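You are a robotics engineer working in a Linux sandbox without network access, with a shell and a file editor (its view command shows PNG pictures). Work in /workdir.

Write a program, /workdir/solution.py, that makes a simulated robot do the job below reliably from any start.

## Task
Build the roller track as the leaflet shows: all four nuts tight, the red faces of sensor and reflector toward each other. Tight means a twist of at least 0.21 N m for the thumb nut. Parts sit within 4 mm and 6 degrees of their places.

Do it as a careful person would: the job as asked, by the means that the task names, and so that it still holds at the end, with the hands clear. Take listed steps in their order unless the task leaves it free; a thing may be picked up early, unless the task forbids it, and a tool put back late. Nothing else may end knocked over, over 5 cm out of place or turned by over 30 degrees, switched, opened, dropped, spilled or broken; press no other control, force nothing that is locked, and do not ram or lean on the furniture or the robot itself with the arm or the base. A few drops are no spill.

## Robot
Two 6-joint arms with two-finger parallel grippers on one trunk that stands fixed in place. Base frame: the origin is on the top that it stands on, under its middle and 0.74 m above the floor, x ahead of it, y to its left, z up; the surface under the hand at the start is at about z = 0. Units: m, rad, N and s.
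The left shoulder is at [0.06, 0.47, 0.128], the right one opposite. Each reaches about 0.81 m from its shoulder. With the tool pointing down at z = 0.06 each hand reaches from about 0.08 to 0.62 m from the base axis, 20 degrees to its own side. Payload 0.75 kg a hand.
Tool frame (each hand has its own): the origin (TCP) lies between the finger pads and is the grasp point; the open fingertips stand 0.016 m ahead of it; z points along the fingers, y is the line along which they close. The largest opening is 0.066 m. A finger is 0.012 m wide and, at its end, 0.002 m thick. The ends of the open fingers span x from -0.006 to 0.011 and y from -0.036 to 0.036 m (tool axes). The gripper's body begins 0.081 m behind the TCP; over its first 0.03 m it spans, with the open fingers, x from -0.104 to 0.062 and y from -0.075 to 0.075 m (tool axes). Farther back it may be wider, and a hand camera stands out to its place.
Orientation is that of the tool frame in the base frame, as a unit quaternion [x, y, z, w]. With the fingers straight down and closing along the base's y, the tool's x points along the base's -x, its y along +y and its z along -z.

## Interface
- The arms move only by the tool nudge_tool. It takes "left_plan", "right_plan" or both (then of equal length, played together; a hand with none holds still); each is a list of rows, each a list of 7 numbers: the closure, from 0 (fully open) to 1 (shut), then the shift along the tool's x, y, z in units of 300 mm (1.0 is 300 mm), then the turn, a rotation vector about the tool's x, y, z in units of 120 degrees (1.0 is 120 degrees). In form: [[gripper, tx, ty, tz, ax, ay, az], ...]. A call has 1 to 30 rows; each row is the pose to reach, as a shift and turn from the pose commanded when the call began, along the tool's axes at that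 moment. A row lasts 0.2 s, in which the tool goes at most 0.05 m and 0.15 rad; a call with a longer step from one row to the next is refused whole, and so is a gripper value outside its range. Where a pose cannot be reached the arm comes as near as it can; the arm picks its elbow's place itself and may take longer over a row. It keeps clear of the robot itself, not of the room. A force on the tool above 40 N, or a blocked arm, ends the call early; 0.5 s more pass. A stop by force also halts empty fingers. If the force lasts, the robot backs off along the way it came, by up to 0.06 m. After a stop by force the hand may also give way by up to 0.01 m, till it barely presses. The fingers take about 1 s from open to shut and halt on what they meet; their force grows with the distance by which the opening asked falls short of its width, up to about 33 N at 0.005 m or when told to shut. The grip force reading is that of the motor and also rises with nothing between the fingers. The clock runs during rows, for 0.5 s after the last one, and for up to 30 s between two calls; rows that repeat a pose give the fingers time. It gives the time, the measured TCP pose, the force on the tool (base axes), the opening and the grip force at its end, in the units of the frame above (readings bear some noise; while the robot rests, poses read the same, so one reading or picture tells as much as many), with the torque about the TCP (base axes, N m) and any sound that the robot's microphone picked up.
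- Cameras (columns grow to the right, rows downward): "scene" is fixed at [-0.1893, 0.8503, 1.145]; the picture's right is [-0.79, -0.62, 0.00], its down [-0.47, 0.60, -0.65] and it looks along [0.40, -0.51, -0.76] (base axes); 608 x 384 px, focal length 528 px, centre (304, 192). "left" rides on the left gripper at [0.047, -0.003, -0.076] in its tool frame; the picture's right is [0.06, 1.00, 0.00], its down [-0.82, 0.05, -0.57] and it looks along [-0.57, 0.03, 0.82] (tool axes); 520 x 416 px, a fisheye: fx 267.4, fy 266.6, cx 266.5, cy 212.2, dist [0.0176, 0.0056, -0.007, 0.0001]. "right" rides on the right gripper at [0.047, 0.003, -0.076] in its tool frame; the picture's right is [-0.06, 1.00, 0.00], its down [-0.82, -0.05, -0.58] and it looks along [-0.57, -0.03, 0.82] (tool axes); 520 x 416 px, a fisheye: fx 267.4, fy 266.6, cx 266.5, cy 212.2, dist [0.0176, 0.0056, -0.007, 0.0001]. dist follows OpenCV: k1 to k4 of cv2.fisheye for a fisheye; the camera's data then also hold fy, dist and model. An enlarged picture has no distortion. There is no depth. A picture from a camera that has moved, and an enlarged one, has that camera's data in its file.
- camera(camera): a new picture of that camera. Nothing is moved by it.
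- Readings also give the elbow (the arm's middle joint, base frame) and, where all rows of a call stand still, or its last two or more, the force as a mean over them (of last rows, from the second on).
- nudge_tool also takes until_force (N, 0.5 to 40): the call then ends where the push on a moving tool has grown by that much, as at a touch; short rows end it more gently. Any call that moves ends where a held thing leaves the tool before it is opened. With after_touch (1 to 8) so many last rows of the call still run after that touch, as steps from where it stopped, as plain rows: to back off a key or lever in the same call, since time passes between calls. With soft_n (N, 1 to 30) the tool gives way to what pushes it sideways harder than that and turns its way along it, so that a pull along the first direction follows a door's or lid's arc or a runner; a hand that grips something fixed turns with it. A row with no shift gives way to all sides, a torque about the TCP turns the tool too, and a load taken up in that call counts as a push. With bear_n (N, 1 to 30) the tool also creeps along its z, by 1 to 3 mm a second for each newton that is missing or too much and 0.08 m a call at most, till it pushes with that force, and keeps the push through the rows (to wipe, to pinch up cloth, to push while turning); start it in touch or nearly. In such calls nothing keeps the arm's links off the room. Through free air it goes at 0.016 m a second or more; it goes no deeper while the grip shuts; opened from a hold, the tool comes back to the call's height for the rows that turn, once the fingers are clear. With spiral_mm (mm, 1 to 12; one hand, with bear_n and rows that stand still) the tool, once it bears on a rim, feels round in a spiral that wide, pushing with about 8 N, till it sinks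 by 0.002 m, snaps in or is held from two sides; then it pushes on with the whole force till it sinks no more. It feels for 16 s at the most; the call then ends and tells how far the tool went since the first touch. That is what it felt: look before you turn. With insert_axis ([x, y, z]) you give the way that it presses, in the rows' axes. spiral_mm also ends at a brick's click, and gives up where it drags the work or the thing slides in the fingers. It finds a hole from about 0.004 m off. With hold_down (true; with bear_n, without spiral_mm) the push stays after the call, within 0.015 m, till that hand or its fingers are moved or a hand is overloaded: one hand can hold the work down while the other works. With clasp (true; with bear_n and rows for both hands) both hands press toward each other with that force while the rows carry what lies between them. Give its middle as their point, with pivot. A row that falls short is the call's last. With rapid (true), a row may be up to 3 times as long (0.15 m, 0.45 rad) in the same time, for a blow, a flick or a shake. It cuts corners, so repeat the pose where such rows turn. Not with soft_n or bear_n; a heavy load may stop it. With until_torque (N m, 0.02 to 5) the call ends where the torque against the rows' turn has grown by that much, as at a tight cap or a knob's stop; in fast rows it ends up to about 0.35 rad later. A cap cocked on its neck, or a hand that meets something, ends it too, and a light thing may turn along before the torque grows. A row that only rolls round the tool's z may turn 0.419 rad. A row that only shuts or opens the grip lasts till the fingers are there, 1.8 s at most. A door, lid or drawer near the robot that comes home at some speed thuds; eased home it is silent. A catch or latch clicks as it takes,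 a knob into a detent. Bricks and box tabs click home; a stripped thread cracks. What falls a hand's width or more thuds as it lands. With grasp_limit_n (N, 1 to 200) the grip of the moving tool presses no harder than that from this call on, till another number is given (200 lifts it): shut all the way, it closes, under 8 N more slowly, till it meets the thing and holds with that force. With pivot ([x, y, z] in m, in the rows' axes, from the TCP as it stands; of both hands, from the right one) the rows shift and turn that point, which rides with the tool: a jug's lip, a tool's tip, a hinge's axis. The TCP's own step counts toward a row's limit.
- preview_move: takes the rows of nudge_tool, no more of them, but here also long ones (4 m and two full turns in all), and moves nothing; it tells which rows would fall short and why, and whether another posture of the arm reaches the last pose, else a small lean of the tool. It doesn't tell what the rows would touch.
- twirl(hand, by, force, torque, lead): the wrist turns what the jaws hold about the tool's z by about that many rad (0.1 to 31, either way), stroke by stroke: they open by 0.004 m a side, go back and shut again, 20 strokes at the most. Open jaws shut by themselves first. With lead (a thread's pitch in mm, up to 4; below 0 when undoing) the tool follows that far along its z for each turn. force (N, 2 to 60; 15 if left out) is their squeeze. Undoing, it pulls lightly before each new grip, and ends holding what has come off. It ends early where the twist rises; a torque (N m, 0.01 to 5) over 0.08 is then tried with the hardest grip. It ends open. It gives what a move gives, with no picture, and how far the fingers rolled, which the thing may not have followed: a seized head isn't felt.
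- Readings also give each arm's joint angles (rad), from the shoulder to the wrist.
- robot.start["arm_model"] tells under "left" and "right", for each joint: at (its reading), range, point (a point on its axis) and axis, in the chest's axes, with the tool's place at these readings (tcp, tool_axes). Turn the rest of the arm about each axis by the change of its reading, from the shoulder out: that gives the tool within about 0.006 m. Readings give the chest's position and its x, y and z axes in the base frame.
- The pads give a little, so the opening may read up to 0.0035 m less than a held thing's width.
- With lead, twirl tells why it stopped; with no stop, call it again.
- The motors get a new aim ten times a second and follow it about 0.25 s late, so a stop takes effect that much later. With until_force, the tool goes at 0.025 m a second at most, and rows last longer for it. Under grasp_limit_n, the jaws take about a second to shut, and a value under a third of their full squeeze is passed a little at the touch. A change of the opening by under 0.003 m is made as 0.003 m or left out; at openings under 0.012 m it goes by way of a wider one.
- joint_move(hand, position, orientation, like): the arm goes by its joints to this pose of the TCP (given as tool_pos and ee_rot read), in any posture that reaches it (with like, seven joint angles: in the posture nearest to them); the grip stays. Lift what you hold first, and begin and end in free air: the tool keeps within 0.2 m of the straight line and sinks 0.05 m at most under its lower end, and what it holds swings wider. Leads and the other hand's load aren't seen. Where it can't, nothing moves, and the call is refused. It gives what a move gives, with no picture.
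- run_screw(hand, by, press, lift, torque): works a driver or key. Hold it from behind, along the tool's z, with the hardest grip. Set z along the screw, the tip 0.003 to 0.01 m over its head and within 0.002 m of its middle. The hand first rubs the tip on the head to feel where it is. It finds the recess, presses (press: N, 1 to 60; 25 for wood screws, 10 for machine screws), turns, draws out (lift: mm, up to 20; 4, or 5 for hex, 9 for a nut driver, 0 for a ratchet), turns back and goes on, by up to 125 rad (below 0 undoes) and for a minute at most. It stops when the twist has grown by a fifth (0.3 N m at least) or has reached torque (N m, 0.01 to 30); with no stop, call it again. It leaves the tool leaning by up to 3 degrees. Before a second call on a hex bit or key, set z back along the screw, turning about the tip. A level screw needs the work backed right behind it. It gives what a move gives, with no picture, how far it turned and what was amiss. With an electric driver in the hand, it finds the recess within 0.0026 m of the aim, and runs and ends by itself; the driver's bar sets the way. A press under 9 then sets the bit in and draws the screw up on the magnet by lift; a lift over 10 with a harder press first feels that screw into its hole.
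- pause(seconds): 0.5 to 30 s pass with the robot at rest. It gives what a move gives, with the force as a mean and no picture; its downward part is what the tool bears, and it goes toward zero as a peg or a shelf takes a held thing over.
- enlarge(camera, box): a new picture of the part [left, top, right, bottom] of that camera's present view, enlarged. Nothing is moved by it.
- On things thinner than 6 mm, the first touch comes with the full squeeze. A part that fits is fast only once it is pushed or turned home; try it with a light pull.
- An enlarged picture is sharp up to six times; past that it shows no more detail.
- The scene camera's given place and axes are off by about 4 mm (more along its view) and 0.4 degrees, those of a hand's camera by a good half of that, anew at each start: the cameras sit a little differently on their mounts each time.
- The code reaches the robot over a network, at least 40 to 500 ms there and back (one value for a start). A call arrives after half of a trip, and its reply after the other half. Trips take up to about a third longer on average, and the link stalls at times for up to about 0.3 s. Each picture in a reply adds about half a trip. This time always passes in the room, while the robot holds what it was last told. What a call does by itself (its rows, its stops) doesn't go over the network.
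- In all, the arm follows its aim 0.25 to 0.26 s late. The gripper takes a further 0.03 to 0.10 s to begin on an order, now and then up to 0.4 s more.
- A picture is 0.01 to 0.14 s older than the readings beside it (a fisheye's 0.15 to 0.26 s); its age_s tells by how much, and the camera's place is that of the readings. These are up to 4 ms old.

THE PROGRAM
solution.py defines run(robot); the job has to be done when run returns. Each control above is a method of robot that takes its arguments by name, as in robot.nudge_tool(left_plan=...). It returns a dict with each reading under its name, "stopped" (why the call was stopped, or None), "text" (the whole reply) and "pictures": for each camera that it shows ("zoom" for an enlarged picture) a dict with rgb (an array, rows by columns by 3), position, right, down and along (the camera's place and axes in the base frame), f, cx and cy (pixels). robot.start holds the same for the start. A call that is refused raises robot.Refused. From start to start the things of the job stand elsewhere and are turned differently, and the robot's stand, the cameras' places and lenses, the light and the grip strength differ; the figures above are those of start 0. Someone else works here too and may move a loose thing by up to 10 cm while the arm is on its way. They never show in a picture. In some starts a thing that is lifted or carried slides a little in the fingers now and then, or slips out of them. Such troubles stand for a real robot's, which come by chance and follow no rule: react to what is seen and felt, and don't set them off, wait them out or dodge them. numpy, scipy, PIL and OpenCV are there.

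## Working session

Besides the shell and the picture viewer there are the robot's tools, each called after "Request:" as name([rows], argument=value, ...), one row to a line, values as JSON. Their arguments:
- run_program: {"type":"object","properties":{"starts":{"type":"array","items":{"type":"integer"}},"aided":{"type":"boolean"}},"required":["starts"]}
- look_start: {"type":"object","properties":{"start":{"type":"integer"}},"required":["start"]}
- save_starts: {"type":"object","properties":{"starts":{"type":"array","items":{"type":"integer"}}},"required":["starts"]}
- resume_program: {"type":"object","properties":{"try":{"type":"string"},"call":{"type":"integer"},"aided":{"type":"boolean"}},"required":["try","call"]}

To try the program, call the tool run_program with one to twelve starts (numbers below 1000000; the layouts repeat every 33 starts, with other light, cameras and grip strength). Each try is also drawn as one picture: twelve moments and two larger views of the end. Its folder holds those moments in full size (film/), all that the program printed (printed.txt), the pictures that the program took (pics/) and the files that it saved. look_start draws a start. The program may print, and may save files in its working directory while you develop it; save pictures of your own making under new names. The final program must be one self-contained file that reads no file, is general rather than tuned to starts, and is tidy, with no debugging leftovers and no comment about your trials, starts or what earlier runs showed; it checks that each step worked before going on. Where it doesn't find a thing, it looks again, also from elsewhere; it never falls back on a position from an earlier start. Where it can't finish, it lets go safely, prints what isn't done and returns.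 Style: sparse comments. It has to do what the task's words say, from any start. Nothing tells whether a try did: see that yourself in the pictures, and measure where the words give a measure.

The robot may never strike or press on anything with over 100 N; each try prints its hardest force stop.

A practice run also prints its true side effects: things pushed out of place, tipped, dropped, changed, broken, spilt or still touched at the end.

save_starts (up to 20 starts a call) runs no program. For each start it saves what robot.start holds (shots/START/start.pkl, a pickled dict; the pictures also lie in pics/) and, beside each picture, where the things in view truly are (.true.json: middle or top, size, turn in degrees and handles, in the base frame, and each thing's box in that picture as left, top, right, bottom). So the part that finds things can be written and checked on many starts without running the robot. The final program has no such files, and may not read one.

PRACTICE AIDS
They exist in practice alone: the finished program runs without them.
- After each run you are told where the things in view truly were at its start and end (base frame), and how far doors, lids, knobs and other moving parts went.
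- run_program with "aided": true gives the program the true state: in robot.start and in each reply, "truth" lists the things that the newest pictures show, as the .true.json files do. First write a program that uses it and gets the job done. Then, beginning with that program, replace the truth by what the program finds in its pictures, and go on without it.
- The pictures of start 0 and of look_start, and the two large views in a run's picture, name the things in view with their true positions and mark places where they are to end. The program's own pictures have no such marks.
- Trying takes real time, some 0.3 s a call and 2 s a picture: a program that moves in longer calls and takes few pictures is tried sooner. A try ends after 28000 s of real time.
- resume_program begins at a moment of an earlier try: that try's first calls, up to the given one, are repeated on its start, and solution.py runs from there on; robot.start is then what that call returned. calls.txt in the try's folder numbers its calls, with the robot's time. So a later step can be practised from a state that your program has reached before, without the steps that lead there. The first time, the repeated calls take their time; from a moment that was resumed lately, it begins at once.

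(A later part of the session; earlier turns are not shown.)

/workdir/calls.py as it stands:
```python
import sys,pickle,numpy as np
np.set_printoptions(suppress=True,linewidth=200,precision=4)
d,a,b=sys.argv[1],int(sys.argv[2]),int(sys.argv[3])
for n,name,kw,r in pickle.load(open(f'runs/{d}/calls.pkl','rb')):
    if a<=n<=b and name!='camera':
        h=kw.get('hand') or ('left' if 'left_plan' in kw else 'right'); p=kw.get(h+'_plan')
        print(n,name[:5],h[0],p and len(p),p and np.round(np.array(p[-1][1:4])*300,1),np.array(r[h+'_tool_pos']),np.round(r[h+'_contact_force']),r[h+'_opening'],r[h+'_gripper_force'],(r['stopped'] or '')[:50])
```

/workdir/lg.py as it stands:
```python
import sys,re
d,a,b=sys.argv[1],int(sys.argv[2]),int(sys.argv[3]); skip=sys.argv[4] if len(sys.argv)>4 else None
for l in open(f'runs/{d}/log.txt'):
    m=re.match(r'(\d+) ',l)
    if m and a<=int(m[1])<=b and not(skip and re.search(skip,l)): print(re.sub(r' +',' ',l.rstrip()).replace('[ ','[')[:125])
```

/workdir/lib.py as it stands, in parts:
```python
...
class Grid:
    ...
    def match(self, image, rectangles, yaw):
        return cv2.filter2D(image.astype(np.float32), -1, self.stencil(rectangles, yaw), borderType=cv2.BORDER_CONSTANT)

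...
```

```bash
cd /workdir; cat src/d_parts.py; cat spy.py devmain.py mk.sh build.sh cp.py t102.py
```

```text
# ---------------------------------------------------------------- the parts
# A part's frame lies in the middle of its underside, x along its length; a red face looks along +y.

SIZES = {"rail": (0.28, 0.018, 0.04), "strip": (0.28, 0.018, 0.016), "roller": (0.188, 0.028, 0.028),
         "brake roller": (0.188, 0.028, 0.028), "nut": (0.032, 0.032, 0.018), "end stop": (0.1, 0.02, 0.062),
         "sensor": (0.034, 0.022, 0.075), "reflector": (0.034, 0.022, 0.075)}
SLOTS = np.arange(-2, 3) * 0.048
ROLLER_RADIUS, ROLLER_BODY, ROLLER_CAP = 0.014, 0.0765, 0.003
HOLES = {"rail": (0.125, 0.005), "strip": (0.125, 0.005), "end stop": (0.035, 0.00375), "sensor": (0.01, 0.00375), "reflector": (0.01, 0.00375)}
HOUSINGS = ("sensor", "reflector")
TIP = np.array([0.004, 0.0, 0.016])
# A part stands upright, or lies toppled on its broad or its narrow side; what was its top then points along +y.
LIES = (np.eye(4), rot_x(-PI / 2), rot_x(-PI / 2) @ rot_z(PI / 2))


def lies(kind):
    return range(3 if kind in HOUSINGS else 2 if kind in HOLES else 1)


class Part:
    def __init__(self, kind, T, lie=0):
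        self.kind, self.T, self.lie = kind, T, lie
        self.size = np.abs(LIES[lie][:3, :3] @ SIZES[kind])
        self.low, self.high = self.size * [-0.5, -0.5, 0], self.size * [0.5, 0.5, 1]
        self.upright = shift(z=self.size[2] / 2) @ LIES[lie] @ shift(z=-SIZES[kind][2] / 2)
        self.round = "roller" in kind
        self.fitted = self.refound = False
        self.faced = kind == "strip" if lie else kind not in HOUSINGS
        self.belief = 1.0
        self.tried = []
        self.points = np.concatenate([lattice(low, high, 0.014) for _, low, high in self.boxes()])

    @property
    def middle(self):
        return apply(self.T, self.size * [0, 0, 0.5])

    def boxes(self, T=None):
        T = self.T if T is None else T
        if self.round:
            return [(T, np.array([-ROLLER_BODY, -0.014, 0]), np.array([ROLLER_BODY, 0.014, 0.024])),
                    (T, np.array([-0.094, -0.004, 0.01]), np.array([0.094, 0.004, 0.018]))]
        return [(T, self.low, self.high)]

    def overlaps(self, other):
        return distances(apply(self.T, self.points), other.boxes()).min() < -0.004 or norm(self.middle - other.middle) < 0.015

    def evidence(self, fit):
        """How well a fit bears the part out, from 0 to 1. A bright roller shows most clearly at its two caps."""
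        if self.kind != "roller":
            return fit.score
        caps = [fit.agree[np.abs(fit.points[:, 0] - s * (ROLLER_BODY - ROLLER_CAP)) < 1e-5] for s in (1, -1)]
        caps = [cap.sum() / (len(cap) + 2) for cap in caps if len(cap) > 3] or [fit.score / 2]
        return 0.3 * fit.score + 0.45 * min(caps) + 0.25 * max(caps)

    def edges(self, eye):
        edges = Edges()
        if self.round:
            roller_edges(edges, eye, "orange" if self.kind == "brake roller" else "dark")
        elif self.kind == "nut":
            nut_edges(edges, eye)
        elif self.kind == "rail" and not self.lie:
            rail_edges(edges, eye)
        elif self.kind in ("rail", "strip"):
            edges.box(eye, self.low, self.high, "yellow" if self.kind == "strip" else "any")
        else:
            near = norm(eye - self.size * [0, 0, 0.5]) < 0.2
            paint = {"end stop": "red", "sensor": "any" if near else "blue", "reflector": "any"}[self.kind]
            edges.box(eye, self.low + [0.0003, 0.0003, 0], self.high - 0.0003, paint, step=0.003, rounding=0.0018)
            for a, b, outward in facing_sides(eye, self.high - 0.0008):
                edges.line(a, b, outward - UP, "any" if near else "light")
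            if near and self.kind in HOUSINGS and not self.lie:
                housing_edges(edges, eye, self.kind, self.faced)
        if self.lie:
            toppled_edges(edges, eye, self)
        elif self.kind in ("rail", "strip"):
            for x in (-0.125, 0.125):
                edges.hole(np.array([x, 0, self.size[2]]), 0.005)
        return edges


def toppled_edges(edges, eye, part):
    """What tells the top of a toppled part from its underside: holes, slots and the seam."""
    x, y, z = part.high
    apart, radius = HOLES[part.kind]
    for side in (-1, 1) if part.kind in ("rail", "strip") else (-1,):
        for s in (-1, 1):
            centre = apply(part.upright, [s * apart, 0, 0]) * [1, -side, 1]
            if unit(eye - centre)[1] * side > 0.3:
                edges.hole(centre, radius, axis=[0, 1, 0])
    if part.kind not in ("rail", "strip"):
        edges.line((0.002 - x, 0.018 - y, z - 0.0003), (x - 0.002, 0.018 - y, z - 0.0003), (0, 1, 0), "seam", step=0.002)
    for slot in SLOTS if part.kind == "rail" else ():
        corners = np.array([(0.0045, y - 0.002, z), (0.0045, y - 0.014, z), (-0.0045, y - 0.014, z), (-0.0045, y - 0.002, z)]) + [slot, 0, 0]
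        for a, b in zip(corners, corners[1:]):
            edges.line(a, b, np.cross(b - a, UP), "any", step=0.002)


def facing_sides(eye, corner):
    """The level edges round a box at the height of its corner that face the eye, with their outward directions."""
    corners = np.array([(-1, -1, 1), (1, -1, 1), (1, 1, 1), (-1, 1, 1)]) * corner
    sides = [(a, b, np.cross(unit(b - a), UP)) for a, b in zip(corners, np.roll(corners, -1, 0))]
    return [(a, b, outward) for a, b, outward in sides if unit(eye - a) @ outward > 0.1]


def housing_edges(edges, eye, kind, faced):
    """The seam above the foot of a sensor or reflector, and its red marks."""
    for a, b, _ in facing_sides(eye, np.array([0.0167, 0.0107, 0.018])):
        edges.line(0.9 * a + 0.1 * b, 0.1 * a + 0.9 * b, -UP, "seam", step=0.002)
    if faced and kind == "sensor" and eye[2] > 0.09:
        edges.polygon([(-0.0035, 0.0035), (0.0035, 0.0035), (0.0035, 0.0105), (-0.0035, 0.0105)], 0.0757, "warm", step=0.0015)
    if faced and kind == "reflector" and eye[1] > 0.025:
        corners = np.array([(-0.014, 0.012, 0.0325), (0.014, 0.012, 0.0325), (0.014, 0.012, 0.0725), (-0.014, 0.012, 0.0725)])
        for a, b in zip(corners, np.roll(corners, -1, 0)):
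            edges.line(a, b, np.cross(b - a, [0, -1, 0]), "warm", step=0.003)


def roller_edges(edges, eye, paint):
    centre, x = np.array([0, 0, ROLLER_RADIUS]), np.array([1.0, 0, 0])
    body = ROLLER_BODY - ROLLER_CAP
    edges.rod(eye, centre - body * x, centre + body * x, ROLLER_RADIUS, "any" if paint == "dark" and norm(eye) < 0.2 else paint,
              step=0.012 if paint == "dark" and norm(eye) > 0.2 else 0.005)
    facing = np.arctan2(eye[2] - centre[2], eye[1]) + np.linspace(-0.6, 0.6, 9)
    outward = np.c_[0 * facing, np.cos(facing), np.sin(facing)]
    for s in (1, -1):
        edges.add(centre + ROLLER_RADIUS * outward + s * body * x, np.cross(x, outward), s * x, "light" if paint == "dark" else paint)
        hidden_length = max(0.0, 0.011 * (ROLLER_BODY - s * eye[0]) / norm(eye[1:] - centre[1:]))
        if hidden_length < 0.011:
            shine = centre + 0.003 * outward[4]
            edges.rod(eye, shine + s * (ROLLER_BODY + hidden_length + 0.002) * x, shine + s * 0.0925 * x, 0.0016, "light", step=0.0025)
            edges.add(centre + s * 0.0937 * x + 0.0034 * outward[3:6], np.cross(x, outward[3:6]), s * x, "light")


def nut_edges(edges, eye):
    a = np.arange(48) * PI / 24
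    outline = (0.0146 + 0.0014 * np.cos(6 * a))[:, None] * np.c_[np.cos(a), np.sin(a), 0 * a]
    along = unit(np.roll(outline, -1, 0) - np.roll(outline, 1, 0))
    outward = np.cross(along, UP)
    sight = unit(eye - outline)
    near, radial = (sight * outward).sum(1) > 0, (sight * unit(outline)).sum(1) > 0
    outline[:, 2] = np.where(near, 0.0005, 0.0168)
    clear = near == radial
    edges.add(outline[clear], along[clear], outward[clear], "dark")
    edges.hole(np.array([0, 0, 0.018]), 0.004, 12)


def rail_edges(edges, eye):
    cuts = np.r_[-0.1398, np.add.outer(SLOTS, [-0.0067, 0.0067]).ravel(), 0.1398].reshape(-1, 2)
    for a, b in cuts:
        step = 0.002 if norm(eye - [(a + b) / 2, 0, 0.04]) < 0.09 else 0.004
        edges.polygon([(a, -0.0088), (b, -0.0088), (b, 0.0088), (a, 0.0088)], 0.04, "any", step=step)
    for x in SLOTS[norm(np.c_[SLOTS, 0 * SLOTS, 0 * SLOTS + 0.04] - eye) < 0.16]:
        slope = (eye[0] - x) / (eye[2] - 0.04)
        for s in (1, -1):
            if s * slope < 0.5:
                edges.line((x + 0.0045 * s, -0.008, 0.038), (x + 0.0045 * s, 0.008, 0.038), (s, 0, 0), "any", step=0.003)
            if abs(slope) < 0.45 and abs(eye[1]) < 0.03:
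                ends = np.clip(np.array([-0.004, 0.004]) - 0.012 * slope, -0.004, 0.004) + x
                edges.line((ends[0], 0.0088 * s, 0.026), (ends[1], 0.0088 * s, 0.026), (0, s, 0), "any", step=0.0012)
    if abs(eye[1]) > 0.015:
        s = np.sign(eye[1])
        edges.line((-0.14, 0.009 * s, 0), (0.14, 0.009 * s, 0), (0, s, -1), "any", step=0.008)


import pickle as _pickle, time as _time, os as _os, sys as _sys
np.set_printoptions(suppress=True,linewidth=200,precision=3)
class Spy:
    def __init__(s,robot,n=0):
        s.robot=robot; s.start=robot.start; s.Refused=robot.Refused; s.log=[]; s.n=n; s.pics=0; s.t=0
    def __getattr__(s,name):
        if name.startswith('_'): raise AttributeError(name)
        f=getattr(s.robot,name)
        def call(**kw):
            s.n+=1
            r=f(**kw); s.t=r.get('time_s',s.t)
            s.log.append((s.n,name,kw,{k:v for k,v in r.items() if k!='pictures'}))
            if r.get('stopped'): note('!',name,str(r['stopped'])[:160])
            return r
        return call
T0=_time.time(); SPY=None; LOG=[]; VIEWS=[]
def note(*w):
    LOG.append('%d %s'%(SPY.n if SPY else 0,' '.join(str(x) for x in w)))
    with open('log.txt','a') as f: f.write(LOG[-1]+'\n')
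_CL=('Job','Arm','Calibration','Cell','Part','Seat','Grid','Grip','Move','Reach')
def _flat(o,memo):
    if isinstance(o,Spy): return ('@robot',)
    n=type(o).__name__
    if n in _CL or n=='View':
        if id(o) in memo: return ('@ref',id(o))
        memo[id(o)]=1
        return ('@obj',id(o),n,{k:_flat(v,memo) for k,v in o.__dict__.items() if not(n=='View' and k in('rgb','image','free')) and not(n=='Grid' and k=='xy')})
    if isinstance(o,list): return ['@list']+[_flat(x,memo) for x in o]
    if isinstance(o,tuple): return ('@tuple',)+tuple(_flat(x,memo) for x in o)
    if isinstance(o,dict): return ('@dict',)+tuple((_flat(k,memo),_flat(v,memo)) for k,v in o.items())
    return o
def _unflat(o,memo,robot):
    if isinstance(o,list): return [_unflat(x,memo,robot) for x in o[1:]]
    if isinstance(o,tuple):
        if o[0]=='@robot': return robot
        if o[0]=='@ref': return memo[o[1]]
        if o[0]=='@tuple': return tuple(_unflat(x,memo,robot) for x in o[1:])
        if o[0]=='@dict': return {_unflat(k,memo,robot):_unflat(v,memo,robot) for k,v in o[1:]}
        x=object.__new__(globals()[o[2]]); memo[o[1]]=x
        for k,v in o[3].items(): setattr(x,k,_unflat(v,memo,robot))
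        if o[2]=='Part':
            for k,v in dict(lie=0,upright=np.eye(4),tried=[],refound=False).items(): x.__dict__.setdefault(k,v)
        if o[2]=='Grip': x.__dict__.setdefault('along',0)
        if o[2]=='Seat': x.__dict__.setdefault('snug',False)
        if o[2]=='Job':
            for k,v in dict(ghosts=[],rng=np.random.default_rng(0)).items(): x.__dict__.setdefault(k,v)
            for a in x.arms:
                if getattr(a,'open_view',None): a.open_view.rgb=np.zeros((416,520,3),'u1'); a.open_view.update()
        if o[2]=='Cell': x.grid=Cell(x.plate0 if hasattr(x,'plate0') else shift(0,x.grid.low[1]+.8)).grid; x.grid.xy=x.grid.xy[:x.floor.shape[0],:x.floor.shape[1]]
        return x
    return o
def checkpoint(job):
    import gzip
    with gzip.open('cp_%d.pkl'%SPY.n,'wb',1) as f: _pickle.dump(_flat(job,{}),f)
def restore(f,robot):
    import gzip
    return _unflat(_pickle.load(gzip.open(f,'rb')),{},robot)
def start_job(robot,resume=None):
    global SPY
    SPY=Spy(robot,int(resume.split('_')[-1][:-4]) if resume else 0)
    if resume:
        job=restore(resume,SPY)
        if 'left_tool_pos' in robot.start:
            for a in job.arms: a.read(robot.start)
        for a in job.arms:
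            if not getattr(a,'open_view',None):
                a.open_view=job.look(a); a.open_view.opening=.066; a.open_view.update()
    else: job=Job(SPY)
    look=Job.look
    def logged(self,arm):
        v=look(self,arm); SPY.pics+=1
        VIEWS.append(dict(n=SPY.n,arm=arm.name,q=v.q,opening=v.opening,rgb=v.rgb,focal=v.focal,centre=v.centre,dist=v.dist,on_tool=v.on_tool,offsets=arm.offsets,mount=arm.mount,bench=arm.bench,
            held=arm.held and (arm.held[0].kind,arm.held[1],arm.held[0].lie),parts=self.cell and [(p.kind,p.T,p.fitted,p.lie) for p in self.cell.parts],plate=self.calibration.plate,truth=SPY.log[-1][3].get('truth')))
        return v
    Job.look=logged
    return job
def finish():
    _pickle.dump(SPY.log,open('calls.pkl','wb')); _pickle.dump(VIEWS,open('views.pkl','wb'))
    print('calls',SPY.n,'pics',SPY.pics,'t',SPY.t,'real',round(_time.time()-T0),'cpu',round(_time.process_time()))
def run(robot):
    import traceback
    job=start_job(robot,RESUME)
    try:
        if not RESUME:
            job.begin(); note('parts',len(job.cell.parts))
        if STEPS>1:
            for seat in job.seats[:STEPS]: job.complete(seat)
        else: job.build()
    except Exception as e:
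        note(traceback.format_exc()[-700:]); print('EXC',repr(e))
    try: job.finish()
    except Exception as e: print('FINISH',repr(e))
    print([s.name for s in job.seats if not s.done],sum('FAILED' in l for l in LOG))
    finish()
#!/bin/bash
# mk.sh STEPS [checkpoint]
cd /workdir; if [ -n "$2" ]; then R="'/workdir/runs/$2'"; else R=None; fi
echo "STEPS=$1; RESUME=$R" > cfg.py; ./build.sh "spy.py ${MAIN:-devmain.py} cfg.py"; python -c "import solution"
#!/bin/bash
cd /workdir; cat src/*.py > lib.py; cat src/*.py $1 > solution.py
import glob,re,gzip,pickle,os,sys
exec(open('/workdir/lib.py').read()); exec(open('/workdir/spy.py').read())
np.set_printoptions(precision=3)
def note(*w):
    if VERB: print(*w)
VERB=False
def cps(d): return sorted(int(re.search(r'cp_(\d+)',f)[1]) for f in glob.glob(f'/workdir/runs/{d}/cp_*.pkl'))
def load(d,n): return restore(f'/workdir/runs/{d}/cp_{n}.pkl',None)
class Views:
    def __init__(s,d,job=None): s.R={r['n']:r for r in pickle.load(open(f'/workdir/runs/{d}/views.pkl','rb'))}; s.job=job
    def __iter__(s): return iter(s.R)
    def __getitem__(s,n):
        r=s.R[n]
        class A: pass
        a=A(); a.name=r['arm']; a.side=1 if a.name=='left' else -1; a.offsets,a.mount,a.bench=r['offsets'],r['mount'],r['bench']
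        if s.job: a=s.job.arms[a.side<0]
        v=object.__new__(View); v.arm=a
        for k in ('q','opening','rgb','focal','centre','dist','on_tool'): setattr(v,k,r[k])
        v.image=cv2.GaussianBlur(v.rgb.astype(np.float32),(0,0),.7); v.update(); v.r=r
        return v
def log(d): return [(int(m[1]),m[2]) for l in open(f'/workdir/runs/{d}/log.txt') for m in [re.match(r'(\d+) (.*)',l)] if m]
S28=[f'028_start{s}' for s in (0,2,3,5,7,9,12,13,17,22,24,25)]
exec(open('cp.py').read())
import time
src=open('lib.py').read()
def variant(*subs):
    s=src[src.index('    def detect('):src.index('    def open_ground(')]
    for a,b in subs: assert a in s,a; s=s.replace(a,b)
    import textwrap; g={}; exec(textwrap.dedent(s),globals(),g); return g['detect']
A=variant()
B=variant(('self.grid.share(views, level, paint)[0]','self.grid.share(views, level, paint)[0]**2'))
C=variant(('self.grid.share(views, level, paint)[0]','self.grid.share(views, level, paint)[0]**2'),('for a in (-0.35, 0.35)]','for a in np.arange(1,8)*PI/8]'))
D=variant(('for a in (-0.35, 0.35)]','for a in np.arange(1,8)*PI/8]'))
kind=sys.argv[1]
for d in sys.argv[2:]:
    job=load(d,cps(d)[0]); V=Views(d,job); c=job.cell
    n0=[n for n,l in log(d) if 'candidates' in l][0]
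    views=[V[n] for n in V if n<=n0]
    true=[p for p in c.parts if p.kind==kind]; c.parts=[p for p in c.parts if p.kind!=kind]
    if d=='039_start46' and kind=='reflector': true=[Part(kind,planar(.485,.158,0,-1.92))]; c.parts.append(Part('roller',planar(.269,-.532,0,1.66)))
    out=[]
    for f in (A,B):
        t=time.time(); found=f(c,kind,0,views,9,c.open_ground()) if 0 else f(c,kind,0,views,len(true),c.open_ground())
        ok=[max([p.belief for p in found if norm(p.middle-q.middle)<.008]+[0]) for q in true]
        bad=max([p.belief for p in found if all(norm(p.middle-q.middle)>.02 for q in true)]+[0])
        out.append('%.2f/%.2f %.0fs'%(min(ok),bad,time.time()-t))
    print(d,' | '.join(out),flush=True)
```

```bash
cd /workdir; timeout 60 python lg.py 039_start36 95 145 | cut -c1-200; timeout 60 python calls.py 039_start36 112 140 | cut -c1-220
```

```text
96 == right rail -> far rail 0.8 tilt 16
99 refine rail 168 0.81 0.81 [1.2 -1.5 -0.4 -0.1 -0.2 -0. ]
102 refine rail 166 0.81 0.81 [-0.5 0.8 1.8 0. 1.7 -2.8]
102 joint [0.1 -0.2 0.2 0.2 0.4 -1.8] 0.3
105 grip [0.8 1.4 1.4 -0.6 4.2 -6.2] [0.8 1.2 1.6 0.9 4.4 -5.1] 0.0177
108 in hand rail 146 0.79 [0.4 0.3 -0. -7.9 -4.8 -2.9]
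111 in hand rail 146 0.82 [0.1 0.6 -0.1 -7.1 -3. -1.8]
111 plate 112 0.94 [0.1 0.5 -0.7]
115 above [-0.1 2.1 0.1 -0.1 2.2 0.8]
117 in hand rail 131 0.8 [-0.7 0.6 -0.2 -6.8 69.4 -3. ]
117 plate 107 0.96 [0.1 0.6 -0.6]
117 level 0.007 [-0.1 -0.1 -9.1 0.5 1.6 7.9] [10.5 8.6 1.2]
118 ! nudge_tool stopped in row 4 (right hand): the force on the tool passed its limit at 40 N (the readings are from after t
118 FAILED the right arm was stopped: stopped in row 4 (right hand): the force on the tool passed its limit at 40 N (the read
126 ! nudge_tool stopped in row 4 (right hand): the force on the tool passed its limit at 40 N (the readings are from after t
128 ! nudge_tool stopped in row 4 (right hand): the force on the tool passed its limit at 40 N (the readings are from after t
129 ! nudge_tool stopped in row 4 (right hand): the force on the tool passed its limit at 40 N (the readings are from after t
133 ! nudge_tool stopped in row 4 (right hand): the force on the tool passed its limit at 40 N (the readings are from after t
135 ! nudge_tool stopped in row 7 (right hand): the force on the tool passed its limit at 40 N (the readings are from after t
135 FAILED the right arm was stopped: stopped in row 7 (right hand): the force on the tool passed its limit at 40 N (the read
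141 candidates rail 1:0.68(0.348,-0.004) 0:0.46(0.288,0.199) 0:0.33(0.199,-0.165) 0:0.25(0.520,-0.032) 0:0.23(0.323,-0.046) 0
145 candidates rail 1:0.73(0.348,-0.004) 0:0.28(0.320,-0.049) 0:0.23(0.359,0.002) 0:0.19(0.373,0.197) 0:0.17(0.264,-0.108) 0:
145 face rail 1 6.49
145 found rail 1 [0.348 -0.004 0.021] 0.73
145 == stand up right rail 1 [-0.024 0. 0.021] [0.025 -0. 0.028] [0.18 0.21]
112 nudge r 6 [-3.5  3.5  5.2] [ 0.4446 -0.0586  0.1138] [2. 1. 2.] 0.0177 32.8 
113 nudge r 5 [-4.4 -3.2  6.5] [ 0.4398 -0.0616  0.1023] [ 4.  3. -1.] 0.0177 32.7 
114 nudge r 3 [ 0.9 -0.3  1.2] [ 0.4384 -0.061   0.1013] [ 3.  3. -0.] 0.0177 32.8 
115 nudge r 3 [0.8 0.1 1.5] [ 0.4372 -0.0598  0.0982] [6. 6. 0.] 0.0177 33.2 
116 nudge r 4 [-1.4  0.5  8.4] [ 0.4381 -0.0587  0.0902] [10.  9.  1.] 0.0177 33.2 
118 nudge r 4 [  2.9  -0.9 -38.4] [ 0.4329 -0.0584  0.0939] [ 1.  2. -1.] 0.0177 33.1 stopped in row 4 (right hand): the force on the to
119 nudge r 4 [  7.9   0.9 -29.7] [ 0.4276 -0.057   0.0997] [-13.  -8. -24.] 0.0179 32.9 
120 nudge r 4 [ 1.5 -4.3 -5.6] [ 0.4225 -0.0566  0.104 ] [-12.  -8. -26.] 0.0182 33.1 
121 nudge r 4 [ 0.9 -5.3 -4. ] [ 0.4202 -0.0579  0.1106] [-13. -10. -25.] 0.0184 32.8 
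122 nudge r 4 [-0.1 -2.6 -6.7] [ 0.4184 -0.0587  0.1188] [-17. -14. -26.] 0.0182 33.1 
123 nudge r 4 [ 0.1 -2.2 -7.9] [ 0.4146 -0.0584  0.1264] [-14. -11. -25.] 0.0182 33.2 
124 nudge r 4 [-1.4 -3.   9.1] [ 0.4143 -0.0582  0.1271] [-17. -15. -18.] 0.0181 33.6 
125 nudge r 4 [ 0.6 -1.4 -0.7] [ 0.4139 -0.0579  0.1267] [-12. -13. -20.] 0.0179 33.3 
126 nudge r 4 [ -8.8  -6.8 -12.1] [ 0.4097 -0.059   0.1242] [-0.  0. -2.] 0.0179 32.9 stopped in row 4 (right hand): the force on the to
127 nudge r 4 [  1.2  -0.9 -13.6] [ 0.41   -0.0574  0.1279] [-15. -14. -18.] 0.0179 32.4 
128 nudge r 4 [ -8.5  -5.1 -16.1] [ 0.4069 -0.0582  0.1249] [5. 5. 1.] 0.0179 33.1 stopped in row 4 (right hand): the force on the to
129 nudge r 4 [ -9.9  -4.7 -25.8] [ 0.4032 -0.0573  0.1251] [6. 7. 2.] 0.0179 32.6 stopped in row 4 (right hand): the force on the to
130 nudge r 4 [-10.3  -4.4 -25.7] [ 0.3968 -0.0573  0.1253] [ 17.  24. -16.] 0.0181 33.7 
131 nudge r 4 [-2.4 -5.7  0.5] [ 0.3919 -0.0572  0.126 ] [ 16.  23. -15.] 0.0182 32.7 
132 nudge r 4 [-1.6 -5.8 -0. ] [ 0.3874 -0.0581  0.1272] [ 14.  20. -17.] 0.0182 33.1 
133 nudge r 4 [-2.7 -3.8 -0.5] [ 0.3865 -0.0584  0.1266] [5. 5. 2.] 0.0179 32.9 stopped in row 4 (right hand): the force on the to
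134 nudge r 4 [-11.6  -5.7 -24.7] [ 0.3822 -0.0587  0.1274] [ 20.  26. -13.] 0.0179 33.2 
135 nudge r 10 [ -29.6 -157.6   40. ] [ 0.3394 -0.0425  0.1176] [ -4. -13.  -3.] 0.0 25.9 stopped in row 7 (right hand): the force on the to
136 nudge r 2 [0. 0. 0.] [ 0.3405 -0.0422  0.1182] [ -7. -10.  -2.] 0.03 0.0 
137 nudge r 30 [ -7.   24.6 -19.6] [ 0.3617 -0.0595  0.1348] [-10. -15.  -5.] 0.0659 0.1 
138 nudge r 12 [ 4.6 -6.3 -5.9] [ 0.3655 -0.0647  0.1422] [-2. -3. -1.] 0.0659 0.1 
140 nudge r 12 [-50.2  60.9 -32.4] [ 0.2887 -0.0381  0.159 ] [ -5. -12.  -5.] 0.0659 0.0 
```

```bash
cd /workdir; cat > t103.py <<'E'
import glob,re,numpy as np
for d in sorted(glob.glob('runs/03[2349]_start*')):
    try: L=[l.rstrip() for l in open(d+'/log.txt')]
    except: continue
    kind=None
    for i,l in enumerate(L):
        m=re.match(r'(\d+) == (\w+) (.*) ->',l)
        if m: kind=m[3]
        m=re.match(r'(\d+)\s+level ([\d.]+) \[(.*?)\]',l)
        if m and kind in('rail','strip'):
            v=np.array(m[3].split(),float)
            if abs(v[2]-v[5])>7:
                nxt=[x for x in L[i+1:i+4] if 'in hand' in x or '!' in x][:1]
                print(d[5:],kind,m[1],m[2],v,'|',nxt[0][:75] if nxt else '')
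E
python t103.py; grep -c "passed its limit" runs/03[2349]_*/log.txt | grep -v ":0"
```

```text
033_start14 strip 357 0.007 [-0.5  0.8 -4.4 -0.3  3.   3.6] | 359 in hand strip 89 0.87  [ 0.2  1.   1.  -3.1  6.  -2. ]
033_start18 rail 116 0.007 [-0.3 -0.1 -1.9 -0.2 -1.9  5.7] | 118 in hand rail 159 0.79  [-0.3  0.3  0.1 -2.4 19.2  4.3]
033_start19 rail 129 0.007 [ 0.1  1.6  4.4  0.2  0.4 -3.1] | 131 in hand rail 141 0.93  [  1.1   0.1   0.4   0.4 -52.   -1.8]
033_start20 rail 143 0.007 [-0.6  1.3 -5.1 -0.4  0.2  4.1] | 145 in hand rail 170 0.67  [-0.3 -0.1 -0.  -0.3  5.4  2. ]
033_start20 rail 159 0.08 [ 9.8  1.1 33.  10.3  3.1 17.9] | 161 in hand rail 171 0.25  [  0.8  -0.5   0.1   6.6 -16.   -5.6]
033_start20 rail 167 0.007 [-10.9  -1.6 -35.3   2.7   0.7  46.2] | 169 in hand rail 146 0.61  [-0.1 -0.1 -0.  -3.  -7.4  1.7]
033_start20 rail 177 0.007 [ 3.5  0.1 -3.   3.6 -0.8  4.2] | 179 in hand rail 145 0.43  [-0.4 -0.4  0.4  3.3 -4.6 -2. ]
033_start20 rail 181 0.018 [ 4.5 -1.  -4.4  4.7  0.1  5.7] | 183 in hand rail 136 0.33  [-0.2 -0.7  0.6  9.3 53.9 -5.7]
033_start20 rail 183 0.018 [  3.9   0.7 -10.1   4.2   0.7   2.8] | 185 in hand rail 137 0.28  [ 0.   0.2  0.7 -3.2 34.2  3.9]
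033_start20 rail 187 0.08 [15.5  5.9 32.1 15.8  2.7 19.1] | 189 in hand rail 122 0.69 SLID [ -3.8  -0.1  14.    6.1 302.7  -3. ]
033_start20 rail 195 0.007 [  9.6   2.9 -18.6  11.5   1.   12.7] | 197 in hand rail 134 0.52  [ -0.3   0.   -0.1  -1.7 -14.8  -5.5]
033_start20 rail 227 0.007 [ 0.4  7.3 18.2  0.5  2.8 10.9] | 229 in hand rail 134 0.65  [ 0.1 -0.1 -0.8  2.   2.8 -6.2]
033_start20 rail 329 0.007 [ 0.4 -0.2 -2.8  0.6  0.3  6.8] | 331 in hand rail 155 0.78  [-1.8  0.1 -0.  -2.6 64.6  3.1]
033_start20 rail 337 0.007 [ 1.6  0.1 -2.8  1.8  0.2  6.6] | 339 in hand rail 180 0.73  [-2.1  0.   0.2  1.5 94.   1.6]
033_start20 rail 361 0.007 [ 3.7  0.5 -1.4  3.8  0.7  6.4] | 363 in hand rail 177 0.77  [ -3.3   0.1   0.   -2.  148.1   2.3]
033_start20 rail 369 0.007 [-3.6  0.6 -3.2 -3.4  0.4  6.9] | 371 in hand rail 177 0.77  [ 0.2 -0.4  0.1  4.3  3.3 -0.2]
033_start20 rail 401 0.007 [-2.  -0.1 -2.9 -1.9 -0.6  6.7] | 403 in hand rail 153 0.76  [-1.5 -0.   0.5  0.3 85.6  1.3]
033_start20 rail 409 0.007 [ 4.5  1.4 -1.4  4.6  0.7  6. ] | 411 in hand rail 148 0.8  [ -2.1  -0.1   0.7   3.1 110.4  -0.6]
033_start20 rail 417 0.007 [ -3.4   0.9 -11.4  -2.7   0.9   6.9] | 419 in hand rail 135 0.78  [-0.3 -0.   0.2  2.8 -2.7 -0. ]
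033_start20 rail 433 0.007 [-0.7 -0.6 -3.  -0.5 -0.1  6.4] | 437 in hand rail 127 0.8  [-1.1 -0.2 -0.1  4.1 65.7 -2.2]
033_start20 rail 479 0.007 [ 1.2  0.2 -1.1  1.3  0.8  7.7] | 481 in hand rail 161 0.56  [-1.1  0.1 -0.1 -2.6 36.3  2.5]
033_start20 rail 495 0.007 [-3.9 -0.5 -3.  -3.7 -1.3  6.9] | 497 in hand rail 165 0.69  [-0.4  0.1  0.1 -3.1  5.8 -1.7]
033_start20 rail 519 0.007 [-2.4  0.6 -1.7 -2.3  0.7  7. ] | 521 in hand rail 164 0.73  [-1.   0.2  1.  -2.  70.3 -0.5]
033_start20 rail 543 0.007 [ 1.6  0.1 -4.8  1.9  1.5  6.7] | 545 in hand rail 164 0.8  [ -2.4   0.2   0.8  -2.6 145.   -3.1]
033_start20 rail 551 0.007 [-2.2  0.3 -2.6 -2.   1.4  6.8] | 553 in hand rail 164 0.81  [-0.2 -0.3  0.4  2.3  2.6  0.3]
033_start20 rail 559 0.007 [ 4.1  1.6 -6.3  4.7 -0.4 10.7] | 561 in hand rail 190 0.71  [-1.7  0.2  1.2  3.3 66.4  0.9]
033_start20 rail 567 0.007 [-2.8  0.7 -3.1 -2.6 -0.4  6.6] | 569 in hand rail 182 0.77  [ -2.1   0.1   0.9  -1.1 100.2   4.5]
033_start20 rail 621 0.018 [-1.8  1.8 -9.  -0.8  0.4 13.4] | 623 in hand rail 175 0.61  [-1.   0.4  0.2 -2.4 64.4  4.2]
033_start20 rail 631 0.018 [-1.7 -0.1 -0.7 -1.5  0.3  8.9] | 633 in hand rail 155 0.5  [ -0.9   0.2   0.8  -2.1 105.4   0.4]
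033_start20 rail 639 0.007 [-4.7  0.2 -9.8 -3.6  1.4 14.4] | 641 in hand rail 155 0.61 SLID [  1.5  -0.4  -2.   13.8 -37.    8.3]
033_start20 rail 649 0.007 [ 2.1  0.5 -6.2  2.3 -0.9  3.8] | 651 in hand rail 156 0.58  [ 0.2  0.3 -0.3 -0.3 33.8  0.5]
033_start20 rail 651 0.007 [ 2.3  0.6 -6.7  2.5 -0.9  4.1] | 653 in hand rail 160 0.58  [ 0.2  0.1 -0.   1.1 34.2 -0.7]
033_start20 rail 667 0.08 [-3.3 -1.6 19.4 -3.2 -0.6 26.7] | 669 in hand rail 159 0.25  [  0.3   0.2   1.   -2.   31.6 -19.3]
033_start20 rail 691 0.018 [ -3.9   2.1 -24.8   5.7  -1.1  44.3] | 693 in hand rail 135 0.57  [-0.5 -0.   0.6  0.2 -9.7 -8.6]
033_start20 rail 699 0.007 [-0.5 -0.9 -5.5 -0.2  0.9  6.2] | 701 in hand rail 129 0.54  [ -0.3   0.3  -0.1  -2.3  37.5 -15.8]
033_start20 rail 707 0.007 [ 0.9  0.8 -3.1  1.   0.8  5.8] | 709 in hand rail 131 0.62  [ -0.6   0.3   0.5  -3.   66.6 -14.1]
033_start20 rail 715 0.007 [ 0.4 -2.4 -1.5  0.5 -1.3  6. ] | 717 in hand rail 130 0.61  [ -1.    0.2   0.5  -2.7  91.  -15.7]
033_start20 rail 731 0.007 [-0.8  1.1 -2.5 -0.7  0.5  6.1] | 733 in hand rail 133 0.65  [ -0.4   0.2   0.2  -3.6 129.3 -15.3]
033_start20 rail 747 0.007 [-3.6 -1.9 -2.7 -3.5 -0.3  6.5] | 749 in hand rail 136 0.62  [ 0.   0.   0.2 -1.6 -1.7  0.6]
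033_start20 rail 755 0.007 [ 3.4  0.3 -3.   3.5 -0.2  6.1] | 760 in hand rail 134 0.62  [-0.4  0.3  0.1 -4.8 29.4  1.6]
033_start20 rail 789 0.007 [-0.1 -0.1 -5.1  0.1  0.6  4.5] | 791 in hand rail 168 0.71  [-1.5  0.   0.6 -1.  52.1  4.2]
033_start20 rail 829 0.007 [-0.6  0.9 -1.3 -0.5 -0.3  5.9] | 831 in hand rail 147 0.8  [-0.4  0.2  0.2 -1.8 39.4  0. ]
033_start20 rail 839 0.007 [ 1.9 -0.4 -6.1  2.2 -0.6  5. ] | 841 in hand rail 133 0.82  [-1.8  0.3  0.4 -2.4 94.8  1.1]
033_start20 rail 851 0.007 [-2.9 -1.1 -6.6 -2.6 -0.2  6.2] | 853 in hand rail 129 0.82  [ 0.  -0.   0.3 -0.1 -3.5  1.1]
033_start20 rail 859 0.007 [-0.1  0.5 -2.1  0.   1.3  5.9] | 861 in hand rail 120 0.81  [-0.7 -0.1 -0.1  2.3 37.9 -1.2]
033_start20 rail 875 0.007 [ 1.2 -0.8 -2.   1.3 -0.5  6. ] | 877 in hand rail 122 0.73  [-0.   0.1 -0.1 -2.   2.   0.4]
033_start20 rail 883 0.007 [-1.2  0.7 -1.9 -1.1 -0.7  5.6] | 885 in hand rail 126 0.77  [-1.   0.1 -0.1 -1.3 42.9  1.8]
033_start20 rail 893 0.018 [ 4.8  4.1  5.7  4.9  0.2 14.4] | 895 in hand rail 143 0.8  [ 0.4 -0.1  0.2  1.3  0.5 -1.4]
033_start20 rail 970 0.007 [ 0.6 -1.  -4.7  0.8  0.7  3.3] | 972 in hand rail 154 0.51 SLID [  3.7   0.2  -3.   -9.6  97.6 -22.8]
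033_start20 rail 972 0.018 [ 6.5 -2.8 -8.3  6.7  3.7 -0.3] | 974 in hand rail 137 0.51 SLID [ -5.   -0.2   1.7  -3.2 245.6  -1.3]
033_start20 rail 974 0.04 [ -7.2  -4.3 -34.7   1.4   0.8  30.3] | 976 in hand rail 134 0.62 SLID [-4.9 -0.6  0.6 -4.2 50.7 21.1]
033_start20 rail 994 0.007 [-1.1 -1.  -6.3 -0.9  1.1  4.8] | 996 in hand rail 135 0.67  [ 0.1  0.   0.5  0.6  0.4 -0.1]
033_start20 rail 1119 0.007 [-1.4  0.4 -3.2 -1.3 -0.5  4.5] | 1121 in hand rail 139 0.72  [ -0.3   0.1   0.9  -2.2 -12.4   1.7]
033_start20 rail 1131 0.007 [ 0.2  0.3 -6.1  0.3  0.   2.8] | 1133 in hand rail 170 0.57 SLID [ -2.1   0.3   0.4   0.7 115.7   6.5]
033_start20 rail 1133 0.018 [ -0.3   1.3 -15.8   1.3   0.6  13.1] | 1135 in hand rail 168 0.58  [-0.2  0.1  0.1  0.2  5.9 -1. ]
033_start20 rail 1145 0.018 [-1.7  0.1 -7.8 -0.8  1.  13.7] | 1147 in hand rail 170 0.65  [-0.4  0.  -0.   0.8 10.3 -0.7]
033_start20 rail 1155 0.018 [-0.8 -0.9 -6.5 -0.1 -0.5 13. ] | 1157 in hand rail 153 0.6  [-1.6  0.1  0.3 -0.4 79.6 -0.3]
033_start20 rail 1165 0.018 [ -3.5   0.8 -13.7  -1.7   0.1  16.5] | 1167 in hand rail 161 0.66  [-0.3  0.1 -0.  -4.2  1.9 -4.6]
033_start20 rail 1175 0.018 [-2.  -0.7 -7.4 -1.  -1.  14.9] | 1177 in hand rail 153 0.64  [-0.2  0.   0.7 -1.9 10.2 -0.3]
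033_start20 rail 1201 0.007 [ 0.3  0.9 -3.   0.4  1.5  4.6] | 1203 in hand rail 151 0.61  [-1.   0.1  0.7  4.  64.1 -0.7]
033_start20 rail 1241 0.007 [-4.7 -1.1 -3.  -4.5  0.1  6.4] | 1243 in hand rail 138 0.62  [-0.3 -0.2 -0.1  0.4 41.7  0.5]
033_start20 rail 1257 0.007 [-1.   0.1 -3.4 -0.8  0.1  6.1] | 1262 in hand rail 137 0.67  [-0.9 -0.1  0.5  1.  90.2  1.6]
033_start20 rail 1313 0.007 [ 1.3  1.3 -1.7  1.5  0.7  6.1] | 1315 in hand rail 153 0.78  [-1.3  0.2  1.   2.1 52.4  4.4]
033_start20 rail 1377 0.007 [-1.8 -0.8 -1.6 -1.6 -0.1  6.3] | 1379 in hand rail 161 0.63  [-0.2 -0.1 -0.  -0.6 23.7 -1.2]
033_start20 rail 1401 0.007 [ 3.   0.5 -4.8  3.3 -0.5  6.3] | 1403 in hand rail 158 0.63  [-2.  -0.2 -0.8 -1.  76.5  1.4]
034_start6 rail 142 0.007 [ 2.   0.5  3.4  2.2  0.7 -5.7] | 144 in hand rail 153 0.74 SLID [-1.6 -0.1 -0.9  1.8 32.3  2.2]
039_start36 rail 117 0.007 [-0.1 -0.1 -9.1  0.5  1.6  7.9] | 118 ! nudge_tool stopped in row 4 (right hand): the force on the tool passe
039_start36 strip 456 0.007 [ 1.6 -1.3  4.7  1.9 -0.  -5.9] | 458 in hand strip 89 0.91  [  0.5   0.9  -1.4  -3.8 -58.9  -4. ]
039_start42 rail 102 0.007 [-1.1 -1.2 -2.7 -0.9  1.   4.6] | 104 in hand rail 166 0.76  [ 2.3 -0.9  1.1  8.6 -7.4 -3.5]
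039_start44 rail 169 0.007 [ 0.5  0.5 -6.1  0.7  2.3  3.9] | 171 in hand rail 142 0.8  [-0.  -0.   0.3 -0.1  6.2  0.7]
039_start45 rail 145 0.007 [ 0.7  0.4 -3.7  0.8 -0.2  4. ] | 147 in hand rail 169 0.78  [-0.6 -0.1 -0.1 -0.2 26.4  2.6]
039_start45 rail 147 0.007 [ 0.   0.5 -5.4  0.2  0.3  2.4] | 149 in hand rail 168 0.78  [-0.8  0.1 -0.3  0.1 25.2  1.3]
039_start45 strip 354 0.007 [ 0.1 -0.6 -5.1  0.2 -0.5  2.2] | 356 in hand strip 111 0.85  [-0.2  0.  -1.2  0.  27.7  0.1]
runs/032_start12/log.txt:1
runs/032_start17/log.txt:7
runs/033_start19/log.txt:1
runs/034_start31/log.txt:2
runs/039_start36/log.txt:8
```

```bash
cd /workdir; timeout 60 python lg.py 039_start36 1295 1420 "plate|refine" | cut -c1-170; grep -h "felt" runs/039_*/log.txt | cut -c1-120
```

```text
1297 in hand reflector 59 0.48 [-0.1 0.4 0.1 -0.7 25.7 -2.2]
1300 in hand reflector 60 0.47 [0.2 0.5 0.8 -3.7 2. -3.4]
1302 in hand reflector 59 0.77 [0.2 0.5 0.7 -0.5 -2.5 -1.5]
1306 == right reflector -> reflector 0.0 tilt 0
1316 grip [-1.2 2.1 0.6 -0.1 1.5 9. ] [-1.2 2.3 1.7 -2.4 1.6 8.1] 0.0211
1319 in hand reflector 61 0.31 [0.8 -0.6 0.7 0.2 15.1 3.9]
1323 in hand reflector 64 0.91 [-0.2 -0.8 1.5 1.3 -2. 2.9]
1327 above [-1.1 -0.4 3.1 -1.1 -0.5 3.2]
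1329 in hand reflector 64 0.78 [-0. -0.8 0.7 4.2 -7.6 4. ]
1329 level 0.007 [-1.2 -0.8 1.1 -1.2 -0.9 1.1] [0.8 3.1 5.3]
1331 in hand reflector 66 0.8 [0.1 -1. 0.6 -0. -8.7 5.5]
1331 level 0.08 [-1.2 -0.8 1. -1.2 -0.8 0.9] [2.4 1.8 9.5]
1335 confirm reflector 87 0.86 0.87 False [-0.9 -1.3 0. -1.7 0.1 5.2]
1338 wide 139 0.37 [-0.9 0.5 0.1 0.2 -0.2 9.1]
1338 face reflector 0 -0.25
1338 FAILED the reflector faces the wrong way
1338 == right reflector -> [0.177 -0.318] 0.0 tilt 0
1346 grip [-0.7 -0.5 0.4 1.1 -3.4 4.7] [-0.9 -0.5 1.6 3.4 -6.7 2.9] 0.0209
1349 in hand reflector 64 0.88 [-0.1 -0.2 0.9 -15.5 8.3 1.2]
1352 in hand reflector 62 0.5 [-0.7 -0.1 0.7 -12.5 4. -1.9]
1354 in hand reflector 62 0.58 [-0.5 -0.3 0.6 -12.7 -0.5 -1.4]
1358 == right reflector -> reflector 0.1 tilt 8
1366 grip [-0.5 -1.3 -0.2 1.3 -1.1 5.6] [-0.7 -1.6 0.3 2.6 -0.4 5. ] 0.0209
1369 in hand reflector 61 0.64 [-0.3 -0.3 0.5 -4.2 -4.9 4.2]
1372 in hand reflector 60 0.82 [-0.9 -0.7 0.4 2.9 20.6 1.6]
1376 above [0.6 -0.2 3. 0.6 -0.2 3. ]
1378 in hand reflector 59 0.82 [-0.7 -0.7 0.5 -1.1 17. 2.5]
1378 level 0.007 [-0.7 0.2 7.7 -0.7 0.1 7.7] [-1.6 -1.3 21.7]
1380 in hand reflector 60 0.84 [-0.2 -0.6 0. 1.8 -8. -0.4]
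1384 above [0.2 -1.2 2.7 0.2 -1.3 2.6]
1386 in hand reflector 60 0.83 [0.1 -0.9 0.4 -2.5 -6.8 2.2]
1386 level 0.007 [-0.5 -0.5 7.2 -0.5 -0.8 7.3] [-1.8 0.9 20.8]
1387 ! nudge_tool stopped in row 2 (right hand): it sank and bears again, or is held from two sides; the commanded pose is no
1388 in hand reflector 59 0.65 [-0.8 -0.9 -0. -2.3 16.9 1.9]
1388 felt [-3.6 -0.3 1.2 8.3 19.8 5.8] [-1.9 -1.8 1.5]
1392 confirm reflector 87 0.93 0.93 False [-1.6 -0.5 0.2 -1. -0.1 4.4]
1395 face reflector 0 0.75
1397 confirm end stop 134 0.63 0.64 False [-1.3 0.8 0.4 0.4 0.4 2. ]
1399 confirm sensor 87 0.61 0.61 False [0.3 -0.7 0.2 0.3 -0.1 0.5]
1401 face sensor 0 0.75
1388   felt [-3.6 -0.3  1.2  8.3 19.8  5.8] [-1.9 -1.8  1.5]
1057   felt [ -2.2  -1.1  -0.8   7.7 -29.3  -4.6] [ 1.2 -2.7  0.7]
1092   felt [ -1.2   1.6   1.8   5.6 -33.2  25. ] [1.9 0.5 1.3]
1113   felt [ -1.5  -4.2  14.1 -20.2  21.3 -29.1] [-5.7 -4.8 -1.6]
1123   felt [-0.9  0.7  1.  -3.2 15.7  0.4] [-3.9 -3.6 -1. ]
1180   felt [-3.8 -0.2  1.1 22.   3.3 -4.4] [1.6 1.2 4.4]
```

```bash
cd /workdir; grep -n "reflector" runs/039_start36/log.txt | grep -v "in hand\|refine" | cut -c1-170; grep -h "face reflector\|face sensor" runs/03[2349]_*/log.txt | awk '{print $3,$5}' | sort -k1,1 -k2,2n | awk '{printf "%s:%s ", substr($1,1,1),$2}'
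```

```text
14:55   candidates reflector 0:0.79(0.372,0.339)
15:55 face reflector 0 0.16
16:55 found reflector 0 [0.372 0.339 0.038] 0.79
544:1286 == left reflector -> [ 0.177 -0.003] 2.5 tilt 0
551:1306 == right reflector -> reflector 0.0 tilt 0
565:1335 confirm reflector 87 0.86 0.87 False [-0.9 -1.3  0.  -1.7  0.1  5.2]
568:1338 face reflector 0 -0.25
569:1338 FAILED the reflector faces the wrong way
570:1338 == right reflector -> [ 0.177 -0.318] 0.0 tilt 0
577:1358 == right reflector -> reflector 0.1 tilt 8
598:1392 confirm reflector 87 0.93 0.93 False [-1.6 -0.5  0.2 -1.  -0.1  4.4]
600:1395 face reflector 0 0.75
r:-2.02 r:-1.95 r:-1.9 r:-1.86 r:-1.84 r:-1.66 r:-1.35 r:-1.23 r:-1.01 r:-0.66 r:-0.66 r:-0.63 r:-0.62 r:-0.52 r:-0.52 r:-0.5 r:-0.44 r:-0.41 r:-0.41 r:-0.33 r:-0.25 r:-0.22 r:-0.01 r:0.02 r:0.11 r:0.16 r:0.19 r:0.25 r:0.25 r:0.25 r:0.27 r:0.27 r:0.38 r:0.74 r:0.75 r:0.75 r:0.75 r:0.75 r:0.75 r:0.75 r:0.75 r:0.75 r:0.75 r:0.75 r:0.75 r:0.75 r:0.75 r:0.75 r:0.75 r:0.75 r:0.75 r:0.75 r:0.75 r:0.75 r:0.75 r:0.75 r:0.75 r:0.75 r:0.75 r:0.75 r:0.75 r:0.75 r:0.75 r:0.75 r:0.75 r:0.75 r:0.75 r:0.75 r:0.75 r:0.75 r:0.75 r:0.75 r:0.75 r:0.75 r:0.75 r:0.75 r:0.75 r:1.42 r:1.45 r:1.64 r:1.64 r:1.86 r:1.87 r:1.9 r:2.02 r:2.45 r:2.46 r:2.61 r:2.72 r:2.77 r:2.91 r:3.14 r:3.55 r:3.63 r:3.65 r:3.81 r:3.87 r:4.19 r:5.22 r:5.88 s:-3.34 s:-2.58 s:-2.51 s:-2.03 s:-1.89 s:-1.74 s:-1.66 s:-1.52 s:-1.37 s:-1.13 s:-1.1 s:-1.03 s:-1.02 s:-1.01 s:-1.01 s:-0.62 s:-0.57 s:-0.55 s:-0.54 s:-0.54 s:-0.53 s:-0.52 s:-0.52 s:-0.44 s:-0.43 s:-0.42 s:-0.32 s:-0.3 s:-0.29 s:-0.2 s:-0.12 s:-0.09 s:-0.07 s:0.0 s:0.06 s:0.09 s:0.42 s:0.71 s:0.74 s:0.75 s:0.75 s:0.75 s:0.75 s:0.75 s:0.75 s:0.75 s:0.75 s:0.75 s:0.75 s:0.75 s:0.75 s:0.75 s:0.75 s:0.75 s:0.75 s:0.75 s:0.75 s:0.75 s:0.75 s:0.75 s:0.75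 s:0.75 s:0.75 s:0.75 s:0.75 s:0.75 s:0.75 s:0.75 s:0.75 s:0.75 s:0.75 s:0.75 s:0.75 s:0.75 s:0.75 s:0.75 s:0.75 s:0.75 s:0.75 s:0.75 s:0.75 s:0.75 s:0.75 s:0.75 s:0.75 s:0.75 s:0.75 s:0.75 s:0.75 s:0.75 s:0.75 s:0.75 s:0.75 s:0.75 s:0.75 s:0.75 s:0.75 s:0.75 s:0.75 s:0.78 s:0.82 s:0.86 s:1.02 s:1.02 s:1.23 s:1.33 s:1.33 s:1.91 s:3.6 s:3.63 
```

```bash
cd /workdir; grep -h -B3 -A3 "passed its limit" runs/032_start1[27]/log.txt runs/033_start19/log.txt runs/034_start31/log.txt | cut -c1-130 | head -70
```

```text
512   stroke 0.99 0.16 0.0302 [-4.6  3.3  0. ] [-0.1 -1.2  2.4]
521     pull [0. 9. 7. 8. 3. 5. 4.]
521   stroke 0.22 0.07 0.0305 [-6.4  3.8  0.4] [-0.2  0.6 -2.8]
525 ! nudge_tool stopped in row 24 (left hand): the force on the tool passed its limit at 43 N (the readings are from after the st
525   stroke 2.49 0.16 0.0 [-1.   0.5 -1.2] [-23.2   2.9   0.5]
531     pull [ 0. 31. 38. 39.]
531   stroke 0.08 0.38 0.0306 [-4.3  2.7  0.8] [-0.1  0.1 -2.7]
--
771 in hand nut 46 0.66  [-0.2  0.3  0.8  0.8  4.4 -1. ]
774 in hand nut 43 0.38 SLID [  2.7  -0.2  32.5   4.4 130.   -3.7]
774   plate 82 0.87 [-0.2  0.4  0.3]
777 ! nudge_tool stopped in row 4 (left hand): the force on the tool passed its limit at 42 N (the readings are from after the sto
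777   above [10.   5.2 17.1 10.   4.7 15.7]
779 in hand nut 46 0.34 SLID [  3.2   0.1  12.3  -2.7 -50.8  14. ]
779   plate 68 0.98 [ 0.   0.7 -0.1]
779   level 0.005 [12.7  5.4 35.6 12.9  4.7 32.4] [-2.7  5.1 31.4] 
780 ! nudge_tool stopped in row 2 (left hand): the force on the tool passed its limit at 52 N (the readings are from after the sto
780 FAILED the left arm was stopped: stopped in row 2 (left hand): the force on the tool passed its limit at 52 N (the readings ar
782 in hand nut 52 0.45 SLID [ 15.7   0.6  11.7 -10.3 458.8  11.5]
783 ! nudge_tool stopped in row 7 (left hand): the force on the tool passed its limit at 40 N (the readings are from after the sto
783 FAILED the left arm was stopped: stopped in row 7 (left hand): the force on the tool passed its limit at 40 N (the readings ar
788 in hand nut 51 0.49 SLID [  5.    0.9 -14.8 -11.6 129.1  17.9]
789 ! nudge_tool stopped in row 6 (left hand): the force on the tool passed its limit at 40 N (the readings are from after the sto
789 FAILED the left arm was stopped: stopped in row 6 (left hand): the force on the tool passed its limit at 40 N (the readings ar
795 in hand nut 50 0.45 SLID [  3.8   0.5 -14.   -1.2 120.8   8.2]
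797 in hand nut 50 0.28  [-0.1  0.1  0.5 -1.1 -1.3 -0.1]
801 == left nut -> nut 3 0.0 tilt 0
--
137   level 0.007 [-2.2 -0.7  4.4 -2.2 -1.6  5.4] [ 14.3 -12.3   2.8] 
139 in hand rail 141 0.92  [  0.8   0.1   0.7  -0.7 -53.9  -2.8]
139   plate 115 0.76 [ 0.3 -0.   0. ]
140 ! nudge_tool stopped in row 3 (left hand): the force on the tool passed its limit at 40 N (the readings are from after the sto
140   above [ 3.3 -3.  18.9  3.3 -4.5 17.2]
142 in hand rail 142 0.91  [  1.    0.2   0.3  -2.  -54.6  -2.9]
142   plate 123 0.85 [ 0.3  0.2 -0.2]
--
169 in hand rail 156 0.57  [-0.3 -0.   0.4 -1.8  1.1 -7.4]
169   plate 98 0.99 [-0.3 -0.1  0.1]
169   level 0.018 [-1.2  0.6  9.3 -1.1  1.2  4.6] [ 1.4 -1.6 14.6] 
170 ! nudge_tool stopped in row 4 (left hand): the force on the tool passed its limit at 40 N (the readings are from after the sto
170 FAILED the left arm was stopped: stopped in row 4 (left hand): the force on the tool passed its limit at 40 N (the readings ar
174 ! nudge_tool stopped in row 4 (left hand): the held thing left the tool; the commanded pose is now the measured one
176 FAILED the rail has slipped
181   candidates rail 0:0.39(0.457,-0.059) 1:0.34(0.422,0.025) 1:0.31(0.425,0.060) 0:0.28(0.439,0.183) 1:0.24(0.415,0.171) 1:0.23(
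```

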